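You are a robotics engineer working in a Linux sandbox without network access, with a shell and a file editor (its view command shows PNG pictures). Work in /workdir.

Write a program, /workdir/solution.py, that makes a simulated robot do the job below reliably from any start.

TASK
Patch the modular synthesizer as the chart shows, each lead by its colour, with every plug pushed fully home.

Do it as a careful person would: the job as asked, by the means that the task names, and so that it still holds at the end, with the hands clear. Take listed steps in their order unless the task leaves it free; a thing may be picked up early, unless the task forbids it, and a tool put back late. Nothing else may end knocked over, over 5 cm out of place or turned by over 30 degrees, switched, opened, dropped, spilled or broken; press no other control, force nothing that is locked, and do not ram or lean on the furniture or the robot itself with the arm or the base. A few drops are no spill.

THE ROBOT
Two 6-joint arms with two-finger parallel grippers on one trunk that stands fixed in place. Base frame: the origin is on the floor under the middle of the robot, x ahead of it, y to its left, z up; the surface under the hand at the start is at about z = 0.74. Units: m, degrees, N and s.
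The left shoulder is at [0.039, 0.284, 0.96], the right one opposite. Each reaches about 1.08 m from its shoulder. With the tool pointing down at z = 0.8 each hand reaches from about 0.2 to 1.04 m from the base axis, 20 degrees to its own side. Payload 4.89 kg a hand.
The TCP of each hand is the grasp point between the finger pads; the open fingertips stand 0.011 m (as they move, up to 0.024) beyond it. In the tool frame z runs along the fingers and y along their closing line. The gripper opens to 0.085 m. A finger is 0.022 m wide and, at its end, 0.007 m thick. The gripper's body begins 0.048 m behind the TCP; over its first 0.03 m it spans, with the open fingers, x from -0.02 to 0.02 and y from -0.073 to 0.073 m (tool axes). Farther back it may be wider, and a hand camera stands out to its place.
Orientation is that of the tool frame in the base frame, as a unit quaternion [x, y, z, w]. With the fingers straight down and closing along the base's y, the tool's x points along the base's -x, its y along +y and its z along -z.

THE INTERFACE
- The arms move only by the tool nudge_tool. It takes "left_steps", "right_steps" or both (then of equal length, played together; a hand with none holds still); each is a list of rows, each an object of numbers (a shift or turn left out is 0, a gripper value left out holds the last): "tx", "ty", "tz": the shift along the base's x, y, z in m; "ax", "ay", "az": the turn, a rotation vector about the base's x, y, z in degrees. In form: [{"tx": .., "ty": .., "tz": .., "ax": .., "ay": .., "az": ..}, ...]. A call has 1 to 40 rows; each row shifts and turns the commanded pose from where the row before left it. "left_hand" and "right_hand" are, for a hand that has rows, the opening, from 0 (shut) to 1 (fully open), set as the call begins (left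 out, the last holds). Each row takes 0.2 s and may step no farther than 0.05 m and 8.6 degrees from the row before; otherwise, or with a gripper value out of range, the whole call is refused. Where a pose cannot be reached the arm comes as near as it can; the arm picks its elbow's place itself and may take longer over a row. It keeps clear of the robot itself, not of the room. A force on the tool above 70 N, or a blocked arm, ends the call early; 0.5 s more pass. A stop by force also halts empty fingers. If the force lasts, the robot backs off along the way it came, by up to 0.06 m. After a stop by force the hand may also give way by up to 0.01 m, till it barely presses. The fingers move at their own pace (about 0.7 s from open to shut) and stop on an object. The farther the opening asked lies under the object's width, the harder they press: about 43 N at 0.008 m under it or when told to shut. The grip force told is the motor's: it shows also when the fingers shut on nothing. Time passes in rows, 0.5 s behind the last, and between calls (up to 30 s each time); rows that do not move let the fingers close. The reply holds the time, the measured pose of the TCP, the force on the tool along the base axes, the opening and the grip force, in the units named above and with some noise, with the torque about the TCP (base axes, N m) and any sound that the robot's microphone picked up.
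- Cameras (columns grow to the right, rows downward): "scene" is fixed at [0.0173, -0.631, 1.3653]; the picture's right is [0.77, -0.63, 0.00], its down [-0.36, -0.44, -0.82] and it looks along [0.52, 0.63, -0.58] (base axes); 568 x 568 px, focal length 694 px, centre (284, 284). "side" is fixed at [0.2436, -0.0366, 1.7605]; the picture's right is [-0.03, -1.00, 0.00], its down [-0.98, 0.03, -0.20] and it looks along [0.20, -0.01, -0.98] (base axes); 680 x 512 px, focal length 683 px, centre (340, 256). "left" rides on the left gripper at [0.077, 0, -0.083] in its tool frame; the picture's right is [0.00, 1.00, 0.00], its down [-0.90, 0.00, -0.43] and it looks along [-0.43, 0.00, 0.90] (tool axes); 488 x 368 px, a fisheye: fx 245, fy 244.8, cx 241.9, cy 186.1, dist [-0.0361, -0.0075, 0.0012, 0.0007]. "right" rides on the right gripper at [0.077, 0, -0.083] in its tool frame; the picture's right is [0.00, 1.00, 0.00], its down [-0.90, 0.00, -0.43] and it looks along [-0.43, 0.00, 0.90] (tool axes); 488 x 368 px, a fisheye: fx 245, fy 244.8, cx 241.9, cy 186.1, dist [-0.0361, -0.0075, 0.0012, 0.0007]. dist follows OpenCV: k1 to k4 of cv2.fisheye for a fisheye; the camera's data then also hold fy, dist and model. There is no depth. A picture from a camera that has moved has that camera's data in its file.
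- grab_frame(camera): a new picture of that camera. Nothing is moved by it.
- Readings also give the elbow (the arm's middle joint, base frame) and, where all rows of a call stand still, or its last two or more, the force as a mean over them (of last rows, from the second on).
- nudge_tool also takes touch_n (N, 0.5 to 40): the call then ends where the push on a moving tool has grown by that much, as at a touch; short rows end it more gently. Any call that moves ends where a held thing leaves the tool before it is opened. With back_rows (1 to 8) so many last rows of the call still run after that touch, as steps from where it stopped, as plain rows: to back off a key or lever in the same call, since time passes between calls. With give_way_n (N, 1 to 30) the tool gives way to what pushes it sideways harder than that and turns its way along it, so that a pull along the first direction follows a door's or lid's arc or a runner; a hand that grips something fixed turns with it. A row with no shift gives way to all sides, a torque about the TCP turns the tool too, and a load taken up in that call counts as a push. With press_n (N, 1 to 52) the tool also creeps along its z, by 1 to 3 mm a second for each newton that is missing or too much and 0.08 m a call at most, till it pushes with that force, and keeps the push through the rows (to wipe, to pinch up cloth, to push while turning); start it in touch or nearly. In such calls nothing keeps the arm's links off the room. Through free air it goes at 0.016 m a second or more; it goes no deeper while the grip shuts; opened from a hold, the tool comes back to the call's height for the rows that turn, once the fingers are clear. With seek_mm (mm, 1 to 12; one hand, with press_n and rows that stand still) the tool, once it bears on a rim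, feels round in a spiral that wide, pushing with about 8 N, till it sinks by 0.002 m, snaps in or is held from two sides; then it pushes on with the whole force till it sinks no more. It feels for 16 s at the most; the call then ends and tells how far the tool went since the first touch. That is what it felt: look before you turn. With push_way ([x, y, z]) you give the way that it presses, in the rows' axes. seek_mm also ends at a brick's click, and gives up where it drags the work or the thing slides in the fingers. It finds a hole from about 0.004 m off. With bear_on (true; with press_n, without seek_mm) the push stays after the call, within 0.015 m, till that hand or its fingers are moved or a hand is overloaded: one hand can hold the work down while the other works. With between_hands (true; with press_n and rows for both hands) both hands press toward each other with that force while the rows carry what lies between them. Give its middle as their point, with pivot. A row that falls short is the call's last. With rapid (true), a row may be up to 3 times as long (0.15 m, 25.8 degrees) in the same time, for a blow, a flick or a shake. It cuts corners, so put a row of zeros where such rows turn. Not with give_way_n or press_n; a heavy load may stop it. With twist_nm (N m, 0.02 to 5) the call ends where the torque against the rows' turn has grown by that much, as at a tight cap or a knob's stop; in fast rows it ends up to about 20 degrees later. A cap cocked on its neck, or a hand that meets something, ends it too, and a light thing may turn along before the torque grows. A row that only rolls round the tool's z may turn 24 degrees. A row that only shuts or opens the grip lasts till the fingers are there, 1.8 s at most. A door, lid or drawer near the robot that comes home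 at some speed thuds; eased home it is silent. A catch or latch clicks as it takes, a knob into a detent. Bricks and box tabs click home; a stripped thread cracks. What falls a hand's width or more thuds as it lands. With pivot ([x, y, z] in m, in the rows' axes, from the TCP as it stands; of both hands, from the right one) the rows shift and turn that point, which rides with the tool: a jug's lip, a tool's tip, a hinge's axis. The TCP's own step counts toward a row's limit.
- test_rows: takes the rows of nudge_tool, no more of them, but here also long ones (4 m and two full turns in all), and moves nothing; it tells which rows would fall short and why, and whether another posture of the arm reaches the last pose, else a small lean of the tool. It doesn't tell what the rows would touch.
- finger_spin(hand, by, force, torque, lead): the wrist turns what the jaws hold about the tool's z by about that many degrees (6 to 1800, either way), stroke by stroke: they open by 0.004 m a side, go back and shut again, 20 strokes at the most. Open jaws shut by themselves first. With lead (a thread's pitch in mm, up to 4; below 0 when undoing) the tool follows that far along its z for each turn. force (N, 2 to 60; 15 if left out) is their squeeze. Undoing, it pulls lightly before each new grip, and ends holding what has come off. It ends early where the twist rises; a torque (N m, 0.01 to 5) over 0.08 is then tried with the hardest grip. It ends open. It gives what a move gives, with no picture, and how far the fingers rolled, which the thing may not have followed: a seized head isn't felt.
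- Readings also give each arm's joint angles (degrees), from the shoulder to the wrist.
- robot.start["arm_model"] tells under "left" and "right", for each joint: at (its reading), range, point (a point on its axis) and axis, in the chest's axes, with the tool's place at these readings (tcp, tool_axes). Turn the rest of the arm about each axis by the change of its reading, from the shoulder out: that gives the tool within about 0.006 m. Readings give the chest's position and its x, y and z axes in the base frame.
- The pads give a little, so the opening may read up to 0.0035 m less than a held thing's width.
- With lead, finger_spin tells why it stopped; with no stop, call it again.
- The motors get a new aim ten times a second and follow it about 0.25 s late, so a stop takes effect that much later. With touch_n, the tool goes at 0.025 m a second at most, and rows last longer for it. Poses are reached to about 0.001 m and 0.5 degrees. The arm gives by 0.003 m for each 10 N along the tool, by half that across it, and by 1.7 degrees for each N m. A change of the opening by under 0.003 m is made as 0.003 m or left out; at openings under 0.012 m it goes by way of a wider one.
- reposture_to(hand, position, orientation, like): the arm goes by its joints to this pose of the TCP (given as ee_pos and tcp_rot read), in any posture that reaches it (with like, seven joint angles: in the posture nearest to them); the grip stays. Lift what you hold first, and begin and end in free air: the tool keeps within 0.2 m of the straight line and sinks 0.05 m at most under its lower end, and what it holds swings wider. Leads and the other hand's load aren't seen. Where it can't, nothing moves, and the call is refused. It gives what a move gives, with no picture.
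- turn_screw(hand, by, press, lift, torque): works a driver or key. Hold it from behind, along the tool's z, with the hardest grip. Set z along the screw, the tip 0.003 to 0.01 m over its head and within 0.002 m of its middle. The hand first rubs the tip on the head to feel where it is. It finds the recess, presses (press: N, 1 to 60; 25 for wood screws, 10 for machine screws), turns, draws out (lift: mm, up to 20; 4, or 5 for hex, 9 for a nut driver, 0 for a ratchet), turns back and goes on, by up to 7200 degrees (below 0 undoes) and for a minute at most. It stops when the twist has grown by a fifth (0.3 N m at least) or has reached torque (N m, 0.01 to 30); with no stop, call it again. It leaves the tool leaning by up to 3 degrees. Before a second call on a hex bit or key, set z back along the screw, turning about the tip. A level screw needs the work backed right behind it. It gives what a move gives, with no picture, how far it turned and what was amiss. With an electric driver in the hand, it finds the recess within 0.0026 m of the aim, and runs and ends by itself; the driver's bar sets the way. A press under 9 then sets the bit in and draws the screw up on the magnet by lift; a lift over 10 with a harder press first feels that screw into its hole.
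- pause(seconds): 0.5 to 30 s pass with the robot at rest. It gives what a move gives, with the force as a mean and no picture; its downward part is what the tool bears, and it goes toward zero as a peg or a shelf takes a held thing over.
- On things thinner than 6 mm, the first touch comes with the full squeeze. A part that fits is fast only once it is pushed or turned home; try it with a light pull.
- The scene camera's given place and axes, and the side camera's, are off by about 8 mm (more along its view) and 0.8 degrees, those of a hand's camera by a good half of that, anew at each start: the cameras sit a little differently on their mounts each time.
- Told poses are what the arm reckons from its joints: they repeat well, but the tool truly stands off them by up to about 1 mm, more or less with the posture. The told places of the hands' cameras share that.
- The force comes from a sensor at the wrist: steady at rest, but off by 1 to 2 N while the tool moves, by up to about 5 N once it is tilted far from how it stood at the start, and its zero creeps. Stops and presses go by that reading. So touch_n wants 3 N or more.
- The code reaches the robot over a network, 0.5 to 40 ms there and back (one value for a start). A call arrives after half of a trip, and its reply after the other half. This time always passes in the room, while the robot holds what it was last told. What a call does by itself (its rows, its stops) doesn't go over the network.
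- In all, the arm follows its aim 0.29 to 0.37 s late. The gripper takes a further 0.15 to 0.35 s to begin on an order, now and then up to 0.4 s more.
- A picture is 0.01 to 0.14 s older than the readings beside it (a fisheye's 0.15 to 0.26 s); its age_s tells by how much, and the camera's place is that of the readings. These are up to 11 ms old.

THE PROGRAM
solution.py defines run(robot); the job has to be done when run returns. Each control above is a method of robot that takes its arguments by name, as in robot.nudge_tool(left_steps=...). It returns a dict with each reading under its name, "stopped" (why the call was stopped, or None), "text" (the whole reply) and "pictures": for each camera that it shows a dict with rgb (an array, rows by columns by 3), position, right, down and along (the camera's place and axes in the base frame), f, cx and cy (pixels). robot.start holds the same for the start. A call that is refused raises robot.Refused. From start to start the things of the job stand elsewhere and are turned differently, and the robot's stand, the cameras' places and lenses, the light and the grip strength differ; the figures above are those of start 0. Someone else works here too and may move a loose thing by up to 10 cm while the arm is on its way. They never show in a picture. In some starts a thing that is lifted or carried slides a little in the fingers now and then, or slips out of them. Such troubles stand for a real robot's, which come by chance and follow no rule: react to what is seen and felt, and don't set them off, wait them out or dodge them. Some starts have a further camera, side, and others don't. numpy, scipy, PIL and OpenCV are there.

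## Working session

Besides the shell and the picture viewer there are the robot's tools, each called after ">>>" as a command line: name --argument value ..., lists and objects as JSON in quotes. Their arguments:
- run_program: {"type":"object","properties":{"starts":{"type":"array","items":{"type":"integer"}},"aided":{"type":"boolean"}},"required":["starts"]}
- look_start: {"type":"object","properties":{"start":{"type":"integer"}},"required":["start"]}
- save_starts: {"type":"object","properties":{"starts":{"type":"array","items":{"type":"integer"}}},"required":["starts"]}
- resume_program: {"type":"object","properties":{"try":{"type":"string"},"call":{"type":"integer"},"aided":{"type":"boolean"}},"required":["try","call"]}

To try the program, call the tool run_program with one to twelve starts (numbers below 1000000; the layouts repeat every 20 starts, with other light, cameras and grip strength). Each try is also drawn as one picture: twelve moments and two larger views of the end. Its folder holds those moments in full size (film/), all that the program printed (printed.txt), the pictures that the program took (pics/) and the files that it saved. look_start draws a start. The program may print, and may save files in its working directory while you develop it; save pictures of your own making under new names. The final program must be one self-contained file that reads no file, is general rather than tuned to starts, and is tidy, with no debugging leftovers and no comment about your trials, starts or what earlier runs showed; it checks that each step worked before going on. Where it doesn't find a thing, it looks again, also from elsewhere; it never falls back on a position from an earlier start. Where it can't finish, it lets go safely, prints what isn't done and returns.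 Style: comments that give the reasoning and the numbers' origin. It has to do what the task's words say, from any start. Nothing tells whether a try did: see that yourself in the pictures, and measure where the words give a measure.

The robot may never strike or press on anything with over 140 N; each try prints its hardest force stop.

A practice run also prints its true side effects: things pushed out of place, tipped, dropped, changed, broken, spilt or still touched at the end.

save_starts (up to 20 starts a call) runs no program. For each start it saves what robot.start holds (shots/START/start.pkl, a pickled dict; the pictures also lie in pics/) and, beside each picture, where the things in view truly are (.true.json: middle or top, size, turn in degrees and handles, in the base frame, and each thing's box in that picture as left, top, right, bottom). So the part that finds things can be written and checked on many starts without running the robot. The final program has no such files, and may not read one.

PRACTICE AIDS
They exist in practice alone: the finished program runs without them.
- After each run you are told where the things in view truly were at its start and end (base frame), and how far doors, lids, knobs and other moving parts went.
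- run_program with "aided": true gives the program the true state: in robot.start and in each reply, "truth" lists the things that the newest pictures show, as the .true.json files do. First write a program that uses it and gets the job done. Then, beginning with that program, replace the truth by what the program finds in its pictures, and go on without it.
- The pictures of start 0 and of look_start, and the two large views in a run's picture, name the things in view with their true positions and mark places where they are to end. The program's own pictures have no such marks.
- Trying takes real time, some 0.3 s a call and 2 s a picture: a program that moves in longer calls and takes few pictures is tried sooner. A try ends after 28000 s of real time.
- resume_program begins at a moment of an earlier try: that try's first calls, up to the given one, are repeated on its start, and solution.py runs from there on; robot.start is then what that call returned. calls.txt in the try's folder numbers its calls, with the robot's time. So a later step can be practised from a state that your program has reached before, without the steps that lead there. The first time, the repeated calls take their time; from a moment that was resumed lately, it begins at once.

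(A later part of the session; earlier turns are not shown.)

```bash
cd /workdir; cat src/c_boards.py src/d_plugs.py
```

```text
# ------------------------------------------------------- synthesizer and chart
# Both stand on the table, so each has a place (x, y, yaw). Their own frames have x to
# the back, y to the left and z up from the table. Sizes and colours were measured in
# rectified pictures; colours are relative to the table's grey.

MODULE_COLOURS = [(1.5, 1.5, 1.55), (0.45, 0.45, 0.45), (1.65, 1.6, 1.4), (0.65, 0.8, 1.0), (1.5, 1.5, 1.55)]
JACKS = [(module, row) for row in ("rear", "front") for module in range(5)]

MODULE_PITCH = 0.056
JACK_ROWS = {"rear": -0.0045, "front": -0.0445}
PANEL_HEIGHT, KNOB_HEIGHT = 0.0515, 0.064
SYNTH_HALF = np.array([0.067, 0.150])

CHART_LEAN = np.radians(28)
CHART_PITCH = 0.0775
CHART_ROWS = {"rear": 0.163, "front": 0.107}
CHART_HALF_WIDTH, CHART_LENGTH = 0.21, 0.30


def to_base(place, local):
    """Points of a thing's own frame in the base frame; `place` may be a stack."""
    x, y, yaw = (np.asarray(place)[..., i, None] for i in range(3))
    c, s = np.cos(np.radians(yaw)), np.sin(np.radians(yaw))
    a, b, z = np.asarray(local, x.dtype).reshape(-1, 3).T
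    points = np.stack(np.broadcast_arrays(x + c * a - s * b, y + s * a + c * b, TABLE_Z + z), -1)
    return points.reshape(np.shape(place)[:-1] + np.shape(local))


def to_own(place, points):
    return (points - [place[0], place[1], TABLE_Z]) @ turn(UP * np.radians(place[2]))


def on_panel(jack):
    return np.array([JACK_ROWS[jack[1]], (2 - jack[0]) * MODULE_PITCH, PANEL_HEIGHT])


def on_chart(left, up):
    return [up * np.sin(CHART_LEAN), left, up * np.cos(CHART_LEAN)]


def synth_pattern():
    """Points on the five modules, the wooden cheeks and the table round them, with their colours."""
    spots = []
    for back in (-0.052, -0.030, 0.008, 0.052):
        for module, colour in enumerate(MODULE_COLOURS):
            spots += [([back, (2 - module) * MODULE_PITCH + side, PANEL_HEIGHT], colour) for side in (-0.018, 0.018)]
        spots += [([back, side, PANEL_HEIGHT], (1.0, 0.66, 0.45)) for side in (-0.145, 0.145)]
    for back in (-0.085, 0.085):
        spots += [([back, (2 - module) * MODULE_PITCH, PANEL_HEIGHT], (0.8, 0.8, 0.8)) for module in range(5)]
    return tuple(np.array(column) for column in zip(*spots))


def chart_pattern():
    """Points on the chart's drawing of the modules and on its white margin, with their colours."""
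    spots = []
    for module, colour in enumerate(MODULE_COLOURS):
        middle = (2 - module) * CHART_PITCH
        for up in (0.087, 0.130, 0.190, 0.232):
            spots += [(on_chart(middle + side, up), colour) for side in (-0.031, 0.031)]
        for side in (-0.018, 0.018):
            spots.append((on_chart(middle + side, 0.213), (0.45, 0.45, 0.45)))      # a drawn knob
            spots += [(on_chart(middle + side, up), (1.6, 1.6, 1.6)) for up in (0.012, 0.072)]
    return tuple(np.array(column) for column in zip(*spots))


def tones(rgb):
    """Brightness and warmth, in a form in which a change of light only adds a constant."""
    log = np.log(rgb + 0.1)
    return np.stack([log.mean(-1), 1.5 * (log[..., 0] - log[..., 2])], -1).astype(np.float32)


def likeness(views, pattern, places):
    """Correlation of the pattern with the pictures at each place, weighted by what is in view."""
    local, expected = pattern[0], tones(pattern[1])
    points = to_base(places.astype(np.float32), local)
    total, weight = 0.0, 0.3        # a glimpse of a corner must not score like a full view
    for view in views:
        if "tones" not in view.cache:
            view.cache["tones"] = np.dstack([tones(cv2.GaussianBlur(view.rgb, (0, 0), 1.0)), view.open_pixels()])
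        seen = view.sample(view.cache["tones"], points)
        w = (seen[..., 2:] > 0.99).astype(np.float32)
        n = np.maximum(w.sum(1, keepdims=True), 1)
        a, b = (w * (t - (w * t).sum(1, keepdims=True) / n) for t in (seen[..., :2], expected))
        share = (n[:, 0, 0] / len(local)) ** 2
        total = total + share * (a * b).sum((1, 2)) / np.sqrt((a * a).sum((1, 2)) * (b * b).sum((1, 2)) + 1e-3)
        weight = weight + share
    return total / weight


def locate(views, pattern, middle, spread):
    """The best place for a pattern within `spread` of `middle`, and its score."""
    return search(lambda places: likeness(views, pattern, places), middle, spread, (0.012, 0.012, 8.0))


def fine_contrast(view):
    """Letters and edges without the shading behind them, between -1 and 1; zero on the robot."""
    if "fine" not in view.cache:
        log = np.log(view.rgb.mean(-1) + 0.1)
        view.cache["fine"] = np.tanh(4 * (cv2.GaussianBlur(log, (0, 0), 0.8) - cv2.GaussianBlur(log, (0, 0), 3.0))) * view.open_pixels()
    return view.cache["fine"]


class Lettering:
    """The print on the bare panel, learnt from pictures. It still fixes the place when most jacks are filled."""

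    def __init__(self, views, place):
        spots = np.stack(np.meshgrid(np.arange(-0.064, 0.012, 0.0015), np.arange(-0.138, 0.139, 0.0015), PANEL_HEIGHT), -1).reshape(-1, 3)
        shades = np.mean([view.sample(fine_contrast(view), to_base(place, spots)) for view in views], axis=0)
        # Half the spots are the darkest and half the lightest, so that plain darkness matches nothing.
        keep = np.argsort(shades)[np.r_[0:1200:3, -1200:0:3]]
        self.spots, self.shades = spots[keep], np.sign(shades[keep]).astype(np.float32)

    def locate(self, views, middle):
        """The best place within 2 cm and 4 degrees of `middle`, and its score."""
        def score(places):
            points = to_base(places.astype(np.float32), self.spots)
            return np.mean([view.sample(fine_contrast(view), points) @ self.shades for view in views], axis=0) / len(self.shades)

        return search(score, middle, (0.02, 0.01, 4), (0.002, 0.002, 1.0))


RING_PIXEL = 0.00035


def ring_filters(radius=0.007, count=8):
    """An orthonormal set of zero-mean round patterns, and the disc that they cover."""
    n = int(radius / RING_PIXEL) + 1
    r = np.hypot(*np.mgrid[-n:n + 1, -n:n + 1]) * RING_PIXEL / radius
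    window = np.sqrt(ramp(r, 1.0, 0.85))
    waves = np.linalg.qr(np.stack([(window * np.cos(np.pi * k * r)).ravel() for k in range(count)], 1))[0]
    return [(window * wave.reshape(r.shape)).astype(np.float32) for wave in waves.T], (window ** 2).astype(np.float32)


def find_rings(view, place, jacks, reach):
    """Pixels of these jacks' centres, sought within `reach` of where `place` puts them.

    A jack's metal ring is lighter or darker than its module and may flash in the light, so
    what is sought is only roundness: the share of the contrast that round patterns explain.
    """
    filters, disc = ring_filters()
    rim, n = len(disc) // 2, int(reach / RING_PIXEL)
    offsets = np.stack(np.mgrid[-n - rim:n + rim + 1, -n - rim:n + rim + 1], -1) * RING_PIXEL
    offsets = np.pad(offsets, ((0, 0), (0, 0), (0, 1)))
    grey, maps = view.rgb.mean(-1), {}
    for jack in jacks:
        points = to_base(place, on_panel(jack) + offsets)
        if view.sample(view.open_pixels(), points[n:-n:4, n:-n:4]).min() < 0.5:
            continue
        patch = view.sample(grey, points)
        patch -= patch.mean()
        parts = [cv2.matchTemplate(patch, f, cv2.TM_CCORR) ** 2 for f in filters]
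        contrast = cv2.matchTemplate(patch * patch, disc, cv2.TM_CCORR) - parts[0]
        maps[jack] = sum(parts[1:]) / (contrast + 0.001 * disc.sum())
    if not maps:
        return {}
    # All jacks are off by about the same shift; that keeps a printed "O" from passing for one.
    near = int(0.003 / RING_PIXEL)
    common = sum(ndimage.gaussian_filter(ndimage.maximum_filter(m, near), near / 2) for m in maps.values())
    i0, j0 = np.unravel_index(common.argmax(), common.shape)
    around = np.hypot(*(np.indices(common.shape) - np.array([i0, j0])[:, None, None])) < 1.5 * near
    found = {}
    for jack, m in maps.items():
        i, j = np.unravel_index((m * around).argmax(), m.shape)
        if m[i, j] > 0.5 and 0 < i < 2 * n and 0 < j < 2 * n and m[i, j] == m[i - 1:i + 2, j - 1:j + 2].max():
            shift = [k - n + (a - c) / (2 * (a - 2 * b + c) - 1e-9)
                     for k, (a, b, c) in ((i, m[i - 1:i + 2, j]), (j, m[i, j - 1:j + 2]))]
            found[jack] = view.pixel(to_base(place, on_panel(jack) + np.append(shift, 0) * RING_PIXEL))
    return found


def fit_panel(views, place, jacks, reach, lenses=()):
    """Refine the synthesizer's place from its empty jacks' rings, and with it the given lenses' mounts.

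    Returns the place and how many ring sightings agree with it.
    """
    sightings = [(view, rings) for view in views for rings in [find_rings(view, place, jacks, reach)] if rings]
    if not sightings:
        return place, 0
    local = [np.array([on_panel(jack) for jack in rings]) for _, rings in sightings]
    pixels = [np.array(list(rings.values())) for _, rings in sightings]
    # Unknowns are in units of their expected size: the mounts are off by about 0.5 degrees and
    # 5 mm, and the arm's reckoning by about half a millimetre in each single picture.
    place_unit, mount_unit = reach * np.array([0.5, 0.5, 200]), np.repeat([0.008, 0.005], 3)
    arm_unit = np.repeat([0.0008, 0.0004], 3)

    def unpack(x):
        blocks = x[3:].reshape(-1, 6)
        return place + x[:3] * place_unit, blocks[:len(lenses)] * mount_unit, blocks[len(lenses):] * arm_unit

    def misses(x):
        where, mounts, wobbles = unpack(x)
        out = []
        for (view, _), points, uv, wobble in zip(sightings, local, pixels, wobbles):
            mount = mounts[lenses.index(view.lens)] if view.lens in lenses else view.lens.mount
            eye, axes = view.mounted(mount + wobble)
            out.append(view.lens.pixel((to_base(where, points) - eye) @ axes) - uv)
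        return np.concatenate(out)

    def residuals(x):
        e = misses(x) / 0.2     # a ring's centre is found to about 0.2 pixels
        return np.concatenate([(e / (1 + (e * e).sum(1, keepdims=True) / 9) ** 0.25).ravel(), x])

    x = optimize.least_squares(residuals, np.zeros(3 + 6 * (len(lenses) + len(sightings))), max_nfev=25).x
    where, mounts, _ = unpack(x)
    agree = int((np.linalg.norm(misses(x), axis=1) < 1.0).sum())
    for lens, mount in zip(lenses, mounts):
        lens.mount = mount
    return where, agree


# ---------------------------------------------------------------------- plugs

# Hue (degrees) and saturation of each lead once the table is made neutral, and how far the hue
# may stray: half the way to the next colour on the table (another lead, a teal block, a module).
LEAD_COLOURS = {"red": (2.0, 0.65, 10), "orange": (22.0, 0.76, 10), "yellow": (46.5, 0.76, 11),
                "green": (131.0, 0.52, 25), "blue": (223.5, 0.63, 12)}

PIN_LENGTH, PIN_RADIUS, BARREL_LENGTH, BARREL_RADIUS = 0.014, 0.00175, 0.024, 0.006
# The outline as (distance behind the barrel's face, radius): barrel, strain relief, start of the cord.
OUTLINE = np.array([(s, BARREL_RADIUS) for s in (0.002, 0.004, 0.008, 0.012, 0.017, 0.021)]
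                   + [(0.029, 0.0038), (0.033, 0.0032), (0.038, 0.0022), (0.041, 0.0022)])


class Plug:
    """A plug by the middle of its barrel's face and the way from there to its cord."""

    def __init__(self, face, back, score=0.0):
        self.face, self.back, self.score = face, back, score
        self.tip, self.middle = face - PIN_LENGTH * back, face + BARREL_LENGTH / 2 * back

    def carried(self, p, R):
        """This plug, given in a tool frame, in the base frame."""
        return Plug(p + R @ self.face, R @ self.back, self.score)

    def seen_from(self, p, R):
        return Plug((self.face - p) @ R, self.back @ R, self.score)


def coloured(view, colour):
    """For each pixel, the share of it that a lead of this colour covers."""
    if colour not in view.cache:
        hue, saturation, value = cv2.split(cv2.cvtColor(cv2.GaussianBlur(view.rgb, (0, 0), 0.5), cv2.COLOR_RGB2HSV))
        own_hue, own_saturation, stray = LEAD_COLOURS[colour]
        chroma = saturation * value * ramp(np.abs((hue - own_hue + 180) % 360 - 180) / stray, 1.2, 0.7)
        # Saturation tells a lead from duller things (the 0.1 mutes the grain in black parts);
        # the comparison with the nearby peak puts the edge halfway whatever lies behind it.
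        strong = chroma / (value + 0.1) / (0.92 * own_saturation)
        edge = chroma / (cv2.dilate(chroma, np.ones((5, 5))) + 0.01)
        view.cache[colour] = np.minimum(np.minimum(strong, edge / 0.9), 1).astype(np.float32)
    return view.cache[colour]


def signed_distance(share, zoom):
    """Distance in pixels to the half-share edge, positive inside, on a grid `zoom` times finer."""
    inside = (cv2.resize(share, None, fx=zoom, fy=zoom, interpolation=cv2.INTER_LINEAR) > 0.5).astype(np.uint8)
    inner, outer = (np.minimum(cv2.distanceTransform(m, cv2.DIST_L2, 5), 1000) for m in (inside, 1 - inside))
    return np.where(inside, inner - 0.5, 0.5 - outer) / zoom


def barrel_points(views, colour, lo, hi):
    """The likeliest points in a box to lie in a barrel: of the right thickness from all sides."""
    points = np.stack(np.meshgrid(*[np.arange(a, b, 0.004, np.float32) for a, b in zip(lo, hi)]), -1).reshape(-1, 3)
    hits = np.zeros(len(points))
    for view in views:
        hits += view.sample(coloured(view, colour), points) > 0.5
    points = points[hits >= 2]
    if not len(points):
        return []
    total, weight = 0.0, 0.5
    for view in views:
        depth = signed_distance(coloured(view, colour), 1).astype(np.float32)
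        radius = BARREL_RADIUS * view.lens.focal[0] / np.linalg.norm(points - view.eye, axis=1)
        own, around = (view.sample(m, points) / radius for m in (depth, cv2.dilate(depth, np.ones((9, 9)))))
        seen = view.sees(points)
        total = total + seen * ramp(own, 0.25, 0.75) * ramp(around, 1.8, 1.3)
        weight = weight + seen
    score, best = total / weight, []
    while len(best) < 10 and score.max() > 0.2:
        best.append(points[score.argmax()])
        score[np.linalg.norm(points - best[-1], axis=1) < 0.015] = 0
    return best


def picture_axes(view, face, back):
    """Across and along a plug as the camera sees it, and how far its face bulges out in that view."""
    sight = unit(face - view.eye)
    across = unit(np.cross(back, sight) + 1e-9)
    return across, np.cross(sight, across), BARREL_RADIUS * np.abs((back * sight).sum(-1, keepdims=True))


def plug_score(views, colour, face, back):
    """For stacks of poses: near 1 where all views show a blunt barrel, alone, with a thin tail."""
    parts = {"barrel": [(s, a) for s in (0.003, 0.009, 0.015, 0.021) for a in (-0.003, 0.003)],
             "tail": [(0.029, 0), (0.035, 0), (0.041, 0)],
             "beside": [(s, a) for s in (0.003, 0.012, 0.021) for a in (-0.0095, 0.0095)],
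             "neck": [(0.039, -0.0045), (0.039, 0.0045)],
             "ahead": [(0, -0.003), (0, 0.003)]}
    s, a = np.concatenate(list(parts.values())).astype(np.float32).T[..., None]
    part = np.repeat(list(parts), [len(spots) for spots in parts.values()])
    filled, count = 0.0, 0.0
    for view in views:
        across, along, bulge = (v[:, None] for v in picture_axes(view, face, back))
        points = face[:, None] + s * back[:, None] + a * across - (part == "ahead")[:, None] * (bulge + 0.004) * along
        share, seen = ramp(view.sample(coloured(view, colour), points), 0.2, 0.6), view.sees(points)
        filled, count = filled + share * seen, count + seen

    def share_of(name):
        return filled[:, part == name].sum(1) / (count[:, part == name].sum(1) + 0.1)

    # A bent cord may cover one side of the neck; only a thick thing covers both.
    neck = (filled / (count + 0.1))[:, part == "neck"].min(1)
    return (share_of("barrel") * (0.3 + 0.7 * share_of("tail"))
            * ramp(share_of("beside"), 0.6, 0) * (1 - neck) * (1 - 0.8 * share_of("ahead")))


def fit_plug(views, colour, plug, pads=None):
    """Lay a plug's outline on the colour's edges in all views.

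    `pads` is the pose of a hand that holds it; its pads keep the plug in their middle plane.
    """
    zoom, maps = 3, []
    for view in views:
        half = int(0.045 * view.lens.focal[0] / np.linalg.norm(plug.middle - view.eye))
        corner = np.round(view.pixel(plug.middle)) - half
        crop = cv2.getRectSubPix(coloured(view, colour), (2 * half + 1,) * 2, tuple(map(float, corner + half)))
        maps.append((corner, signed_distance(crop, zoom)))
    sideways = np.linalg.svd(plug.back[None])[2][1:]
    arc = np.radians([50, 62, 118, 130])[:, None]       # the pin hides the middle of the face's rim

    def pose(x):
        return plug.face + 0.01 * x[:3], unit(plug.back + 0.3 * x[3:] @ sideways)

    def outline(view, face, back):
        across, along, bulge = picture_axes(view, face, back)
        sides = [face + OUTLINE[:, :1] * back + k * OUTLINE[:, 1:] * across for k in (-1, 1)]
        return np.concatenate(sides + [face + BARREL_RADIUS * np.cos(arc) * across - bulge * np.sin(arc) * along])

    def residuals(x, seen, tolerance):
        face, back = pose(x)
        out = [x]
        for view, (corner, distance), use in zip(views, maps, seen):
            uv = (view.pixel(outline(view, face, back)[use]) - corner + 0.5) * zoom - 0.5
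            e = ndimage.map_coordinates(distance, uv.T[::-1], order=1, mode="nearest") / 0.5    # good to half a pixel
            out.append(e / np.sqrt(1 + (e / tolerance) ** 2))
        if pads is not None:
            out.append([(face - pads[0]) @ pads[1][:, 1] / 0.0002, back @ pads[1][:, 1] / 0.005])
        return np.concatenate(out)

    x = np.zeros(5)
    for tolerance in (6.0, 2.0):
        seen = [view.sees(outline(view, *pose(x))) for view in views]
        x = optimize.least_squares(lambda y: residuals(y - 1, seen, tolerance), x + 1, diff_step=0.01, max_nfev=20).x - 1
    face, back = pose(x)
    return Plug(face, back, float(plug_score(views, colour, face[None], back[None])[0]))


def all_ways(count=300):
    """Unit vectors spread evenly over the sphere."""
    z, a = np.linspace(-1, 1, count), np.arange(count) * np.pi * (3 - np.sqrt(5))
    return np.stack([np.sqrt(1 - z * z) * np.cos(a), np.sqrt(1 - z * z) * np.sin(a), z], -1)


def find_plugs(views, colour, lo, hi):
    """The plugs of this colour in a box, in any attitude, the surest first."""
    backs = np.repeat(all_ways(), 6, 0)
    behind = np.tile(np.linspace(0.003, 0.023, 6), len(backs) // 6)[:, None]
    found = []
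    for point in barrel_points(views, colour, lo, hi):
        faces = point - behind * backs
        scores = plug_score(views, colour, faces, backs)
        if scores.max() > 0.25:
            found.append(fit_plug(views, colour, Plug(faces[scores.argmax()], backs[scores.argmax()])))
    distinct = []
    for plug in sorted(found, key=lambda p: -p.score):
        if all(np.linalg.norm(plug.middle - other.middle) > 0.011 for other in distinct):
            distinct.append(plug)
    return distinct
```

```bash
cd /workdir; cat src/e_room.py src/f_hands.py
```

```text
# ------------------------------------------------------------ chart's reading

def read_chart(views, place):
    """{colour: its two jacks, left one first}, or None unless every drawn lead has two clear ends."""
    ring = [(0.0055 * np.cos(a), 0.0055 * np.sin(a)) for a in np.arange(8) * np.pi / 4]     # dots are 8.5 mm in radius
    shifts = np.arange(-0.010, 0.0101, 0.002)
    local = np.array([[[on_chart((2 - module) * CHART_PITCH + a + left, CHART_ROWS[row] + b + up) for a, b in ring]
                       for module, row in JACKS] for left in shifts for up in shifts])
    points = to_base(place, local)
    filled, count = 0.0, 0.1
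    for view in views:
        seen = view.sees(points)
        filled = filled + np.stack([(seen * (view.sample(coloured(view, c), points) > 0.5)).sum(-1) for c in LEAD_COLOURS], -1)
        count = count + seen.sum(-1, keepdims=True)
    shares = filled / count
    shares = shares[shares.max(-1).sum(-1).argmax()]
    # A drawn cord that only crosses a jack covers under a third of the ring, a dot most of it.
    if ((shares.max(-1) > 0.35) & (shares.max(-1) < 0.6)).any():
        return None
    ends = {c: sorted(jack for jack, share in zip(JACKS, column) if share >= 0.6) for c, column in zip(LEAD_COLOURS, shares.T)}
    patch = {colour: jacks for colour, jacks in ends.items() if jacks}
    return patch if patch and all(len(jacks) == 2 for jacks in patch.values()) else None


# ------------------------------------------------------------------ obstacles

CELL = 0.01
GRID_ORIGIN = np.array([0.0, -0.85, TABLE_Z])
GRID_SHAPE = (120, 171, 40)
CHART_DEPTH = 0.193


def bare(view):
    """1 where a pixel shows bare table: wide, smooth and grey, which a pale label or cap is not."""
    if "bare" not in view.cache:
        _, saturation, value = cv2.split(cv2.cvtColor(cv2.GaussianBlur(view.rgb, (0, 0), 1.2), cv2.COLOR_RGB2HSV))
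        slope = np.hypot(*np.gradient(np.log(value + 0.1)))
        smooth = (saturation < 0.13) & (value > 0.35) & (slope < 0.03) & (view.open_pixels() > 0)
        labels, _ = ndimage.label(ndimage.binary_opening(smooth, iterations=1))
        wide = (np.bincount(labels.ravel()) > 2500)[labels] & (labels > 0)
        view.cache["bare"] = ndimage.binary_dilation(wide).astype(np.float32)
    return view.cache["bare"]


def box_distance(points, lo, hi):
    outside = np.maximum(np.subtract(lo, points), np.subtract(points, hi))
    return np.linalg.norm(np.maximum(outside, 0), axis=-1) + np.minimum(outside.max(-1), 0)


class Room:
    """What stands on the table: the synthesizer and chart by their sizes, the rest as carved from views.

    A point is free if some view shows bare table behind it, and solid if every view that
    should show table behind it shows something else.
    """

    def __init__(self, views, synth, chart):
        self.synth = synth
        cells = GRID_ORIGIN + CELL * np.stack(np.indices(GRID_SHAPE[:2] + (1,)), -1)[:, :, 0]
        covered = ~np.any([view.sample(bare(view), cells) > 0.9 for view in views], axis=0)
        # The table is convex, so what lies outside the hull of its bare part is floor.
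        labels, _ = ndimage.label(~covered)
        largest = np.argwhere(labels == np.bincount(labels.ravel())[1:].argmax() + 1)
        table = cv2.fillConvexPoly(np.zeros(GRID_SHAPE[:2], np.uint8), cv2.convexHull(largest[:, ::-1].astype(np.int32)), 1)
        self.table = table = cv2.erode(table, np.ones((3, 3)))
        covered &= (table > 0) & (np.abs(to_own(synth, cells)[..., :2]) > SYNTH_HALF + 0.02).any(-1)

        levels = np.arange(1, 26) * CELL
        points, free, judged = cells[covered][:, None] + levels[:, None] * UP, False, False
        for view in views:
            behind = view.eye + (points - view.eye) * ((view.eye[2] - TABLE_Z) / np.maximum(view.eye[2] - points[..., 2:], 1e-3))
            on_table = ndimage.map_coordinates(table, np.moveaxis((behind - GRID_ORIGIN)[..., :2] / CELL, -1, 0), order=0) > 0
            judged |= on_table & (view.sample(view.open_pixels(), points) > 0.9)
            free |= view.sample(bare(view), points) > 0.9
        solid = judged & ~free
        # A column ends at its first gap of 3 cm: a pale label may cut a shorter one into a bottle.
        unbroken = np.logical_and.accumulate(ndimage.maximum_filter1d(solid, 3, origin=-1), axis=1)
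        heights = np.zeros(GRID_SHAPE[:2])
        heights[covered] = (levels * solid * unbroken).max(1)
        # Leads are left out by their lowness; the rest grows by a cell for what carving nibbled off.
        heights = ndimage.maximum_filter(np.where(heights < 0.035, -1.0, heights + CELL), 3)
        back, left, _ = np.moveaxis(to_own(chart, cells), -1, 0)
        under_chart = (np.abs(left) < CHART_HALF_WIDTH + CELL) & (back > -CELL) & (back < CHART_DEPTH)
        heights[under_chart] = np.minimum((back + CELL) / np.tan(CHART_LEAN), CHART_LENGTH * np.cos(CHART_LEAN))[under_chart]
        self.heights = heights
        self.distance = (ndimage.distance_transform_edt(np.arange(GRID_SHAPE[2]) * CELL > heights[..., None]) - 0.5) * CELL

    def clearance(self, spheres):
        """For each sphere, the gap to the nearest thing."""
        centres = spheres[..., :3]
        own = to_own(self.synth, centres)
        gaps = [centres[..., 2] - TABLE_Z,
                box_distance(own, np.append(-SYNTH_HALF, 0), np.append(SYNTH_HALF, PANEL_HEIGHT)),
                box_distance(own, [0.02, -SYNTH_HALF[1], 0], np.append(SYNTH_HALF, KNOB_HEIGHT)),
                ndimage.map_coordinates(self.distance, np.moveaxis((centres - GRID_ORIGIN) / CELL, -1, 0), order=1, mode="nearest")]
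        return np.minimum.reduce(gaps) - spheres[..., 3]


# ---------------------------------------------------------------------- hands

class Trouble(Exception):
    """A step did not work; the caller looks again and starts over from the present state."""


STILL = {"tx": 0.0}
CAMERA, CAMERA_AXIS = np.array([0.077, 0, -0.083]), np.array([-0.43, 0, 0.90])      # in the tool frame


def as_rows(start, points, axes):
    """The rows of nudge_tool that lead from `start` through these poses, and the pose where they end.

    The robot rounds rows to 0.1 mm and 0.01 degrees, so each row makes up for the last one's rounding.
    """
    (p, R), rows = start, []
    for point, turned in zip(points, axes):
        shift, twist = np.round(point - p, 4), np.round(Rotation.from_matrix(turned @ R.T).as_rotvec(degrees=True), 2)
        p, R = p + shift, turn(np.radians(twist)) @ R
        rows.append(dict(zip(("tx", "ty", "tz", "ax", "ay", "az"), map(float, (*shift, *twist)))))
    return rows, (p, R)


class Hands:
    """Both arms: their pictures, what they hold, and moves that are checked before and after."""

    def __init__(self, robot):
        self.robot, self.reading = robot, robot.start
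        chest = np.array(robot.start["chest position"])
        self.arms = {hand: Arm(robot.start["arm_model"][hand], chest) for hand in HANDS}
        self.lenses = {hand: Lens(robot.start["pictures"][hand]) for hand in HANDS}
        self.aimed = {hand: self.pose(hand) for hand in HANDS}      # rows go on from here, not from the reading
        self.held = {}                      # hand: its plug, in the tool frame
        self.room = None                    # unknown until the first pictures
        self.fixtures = np.zeros((0, 4))    # spheres round the plugs that are in

    def pose(self, hand):
        return np.array(self.reading[hand + "_ee_pos"]), Rotation.from_quat(self.reading[hand + "_tcp_rot"]).as_matrix()

    def width(self, hand):
        return float(np.clip(self.reading[hand + "_width"], 0, FULL_OPEN))

    def force(self, hand):
        """The mean force on the tool over the still rows that end every move."""
        return np.array(self.reading.get(hand + "_mean force", self.reading[hand + "_contact_force"]))

    def look(self, hand):
        picture = self.robot.grab_frame(camera=hand)["pictures"][hand]
        p, R = self.pose(OTHER[hand])
        links = self.arms[OTHER[hand]].solve(p[None], R[None])[1][0]
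        grippers = {h: self.pose(h) + (self.width(h),) for h in HANDS}
        return View(hand, picture, self.lenses[hand], grippers, np.nan_to_num(links))

    # ---- checking

    def margins(self, paths, width=None, pins=True):
        """For each step of the hands' paths {hand: (points, axes)}, the room to spare in metres."""
        bodies, spare = {}, np.inf
        for hand in HANDS:
            points, axes = paths.get(hand) or (self.aimed[hand][0][None], self.aimed[hand][1][None])
            opening = width if width and hand in paths else self.width(hand)
            joints, links = self.arms[hand].solve(points, axes)
            body = np.concatenate([placed(gripper_spheres(opening), points, axes), np.nan_to_num(links)], 1)
            tips = finger_points(opening)
            if pins and hand in self.held:
                tips = np.concatenate([tips, chain(self.held[hand].tip, self.held[hand].face, 0.0, 2)])
            tips = placed(tips, points, axes)
            bodies[hand] = np.concatenate([body, tips[:, ::3]], 1)
            if hand in paths:
                # A joint's last 5 degrees are left alone; each further degree counts as 2 mm.
                spare = np.minimum(spare, (self.arms[hand].slack(joints) - 5) * 0.002)
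                spare = np.minimum(spare, self.room_for(body).min(1) - 0.004)
                spare = np.minimum(spare, self.room_for(tips).min(1))
        # The robot refuses to bring its arms closer than about 2 cm.
        return np.minimum(spare, sphere_gaps(*bodies.values()).min(-1) - 0.02)

    def room_for(self, spheres):
        if self.room is None:       # nothing on the table is taller than the chart
            return spheres[..., 2] - spheres[..., 3] - np.where(spheres[..., 0] > 0.2, 1.01, TABLE_Z)
        return np.minimum(self.room.clearance(spheres), sphere_gaps(spheres, self.fixtures))

    def in_reach(self, ways):
        """Ask the robot, which also knows the shape of its trunk, about the ways {hand: poses}."""
        rows = {hand + "_steps": as_rows(self.aimed[hand], *zip(*way))[0] for hand, way in ways.items()}
        return "fall short" not in self.robot.test_rows(**rows)["text"]

    def route(self, hand, goal, width=None, beyond=()):
        """Poses that lead to the goal, as directly as the room allows, or None.

        The poses `beyond` the goal must be in reach from there as well.
        """
        (p0, R0), (p1, R1) = self.aimed[hand], goal
        ends = self.margins({hand: (np.array([p0, p1]), np.array([R0, R1]))}, width)
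        if ends[1] < 0:
            return None
        ways, asked = [[]], []
        for z in (max(p0[2], p1[2]), max(p0[2], p1[2]) + 0.07, 1.08, 1.16):
            up, over = np.append(p0[:2], z), np.append(p1[:2], z)
            own_side = np.array([0.40, 0.34 * SIDE[hand], z])
            ways += [[(up, R0), (over, R1)], [(up, R0), ((up + over) / 2, aim(0, 0)), (over, R1)],
                     [(up, R0), (own_side, aim(0, 0)), (over, R1)]]
        # Keep 2 cm clear on the way, except close to an end that is itself tighter.
        for wish in (0.02, 0.005):
            for k, way in enumerate(ways):
                points, axes = poses_along((p0, R0), way + [goal], 0.02, 4)
                need = np.minimum.reduce([end - 0.002 + 0.1 * np.linalg.norm(points - p, axis=1) for end, p in zip(ends, (p0, p1))])
                if k not in asked and len(asked) < 4 and (self.margins({hand: (points, axes)}, width) >= np.minimum(need, wish)).all():
                    if self.in_reach({hand: way + [goal, *beyond]}):
                        return way + [goal]
                    asked.append(k)
        return None

    # ---- moving

    def play(self, paths, widths=None, still=2, **options):
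        """Send the paths as rows, with still rows behind them so that pictures and forces are settled."""
        rows = {}
        for hand, (points, axes) in paths.items():
            rows[hand], self.aimed[hand] = as_rows(self.aimed[hand], points, axes)
            rows[hand] += [STILL] * still
        options.update({hand + "_hand": width / FULL_OPEN for hand, width in (widths or {}).items()})
        for first in range(0, max(map(len, rows.values())), 40):
            self.reading = self.robot.nudge_tool(**{h + "_steps": r[first:first + 40] for h, r in rows.items()}, **options)
            if self.reading["stopped"] or "out of reach" in self.reading["text"]:
                self.aimed.update({hand: self.pose(hand) for hand in paths})
                break
        if "left the tool" in (self.reading["stopped"] or ""):     # give the fingers time to show which hand it was
            self.reading = self.robot.pause(seconds=1.0)
        lost = [hand for hand in self.held if self.width(hand) < 0.008]     # a barrel reads 0.012, its cord 0.004
        for hand in lost:
            del self.held[hand]
        if lost:
            raise Trouble(f"the plug slipped out of the {lost[0]} hand")

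    def arrived(self, hand, goal):
        p, R = self.pose(hand)
        return np.linalg.norm(p - goal[0]) < 0.005 and Rotation.from_matrix(R @ goal[1].T).magnitude() < 0.05

    def travel(self, paths, widths=None):
        """Play paths through free air, and make sure that the hands came to their ends."""
        self.play(paths, widths)
        for hand, (points, axes) in paths.items():
            if self.reading["stopped"] or not self.arrived(hand, (points[-1], axes[-1])):
                self.aimed[hand] = self.pose(hand)
                raise Trouble(f"the {hand} hand fell short ({self.reading['stopped'] or 'out of reach'})")

    def follow(self, hand, way, width=None, step=0.04):
        self.travel({hand: poses_along(self.aimed[hand], way, step, 8)}, width and {hand: width})

    def go(self, hand, goals, width=None, beyond=()):
        """Move to the first of the goals that can be reached; False if there is none."""
        for goal in goals:
            way = self.route(hand, goal, width, beyond)
            if way:
                self.follow(hand, way, width)
                return True
        return False

    def must_go(self, hand, goals, width=None):
        if not self.go(hand, goals, width):
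            raise Trouble(f"no free way for the {hand} hand")

    def go_together(self, goals, beyond=None):
        """Move both hands straight and in step, so that a lead between them stays slack; False if there is no room.

        The points `beyond` the goals must be in reach from there as well.
        """
        count = max(len(poses_along(self.aimed[hand], [goals[hand]], 0.03, 6)[0]) for hand in HANDS)
        paths = {hand: poses_between(self.aimed[hand], goals[hand], count) for hand in HANDS}
        spare = self.margins(paths)
        ways = {hand: [goals[hand]] + ([(beyond[hand], goals[hand][1])] if beyond else []) for hand in HANDS}
        if spare[-1] < 0 or spare.min() < min(spare[0], 0) or not self.in_reach(ways):
            return False
        self.travel(paths)
        return True

    def shift(self, hand, by, step, **options):
        p, R = self.aimed[hand]
        self.play({hand: poses_along((p, R), [(p + by, R)], step, 8)}, **options)

    def wait(self, hand, seconds, width=None):
        p, R = self.aimed[hand]
        self.play({hand: (p[None], R[None])}, None if width is None else {hand: width}, still=round(seconds / 0.2))

    def release(self, hand, width):
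        self.held.pop(hand, None)
        self.wait(hand, 1.0, width)


def sphere_gaps(spheres, others):
    """For each sphere, the gap to the nearest of the others."""
    apart = np.linalg.norm(spheres[..., :, None, :3] - others[..., None, :, :3], axis=-1)
    return (apart - others[..., None, :, 3]).min(-1, initial=np.inf) - spheres[..., 3]


def viewpoint(target, yaw, lean, distance):
    """A tool pose whose camera has the target 13 degrees off the tool's z, well clear of the fingers."""
    R = aim(yaw, lean)
    sight = np.array([-np.sin(np.radians(13)), 0, np.cos(np.radians(13))])
    return target - R @ (distance * sight + CAMERA), R
```

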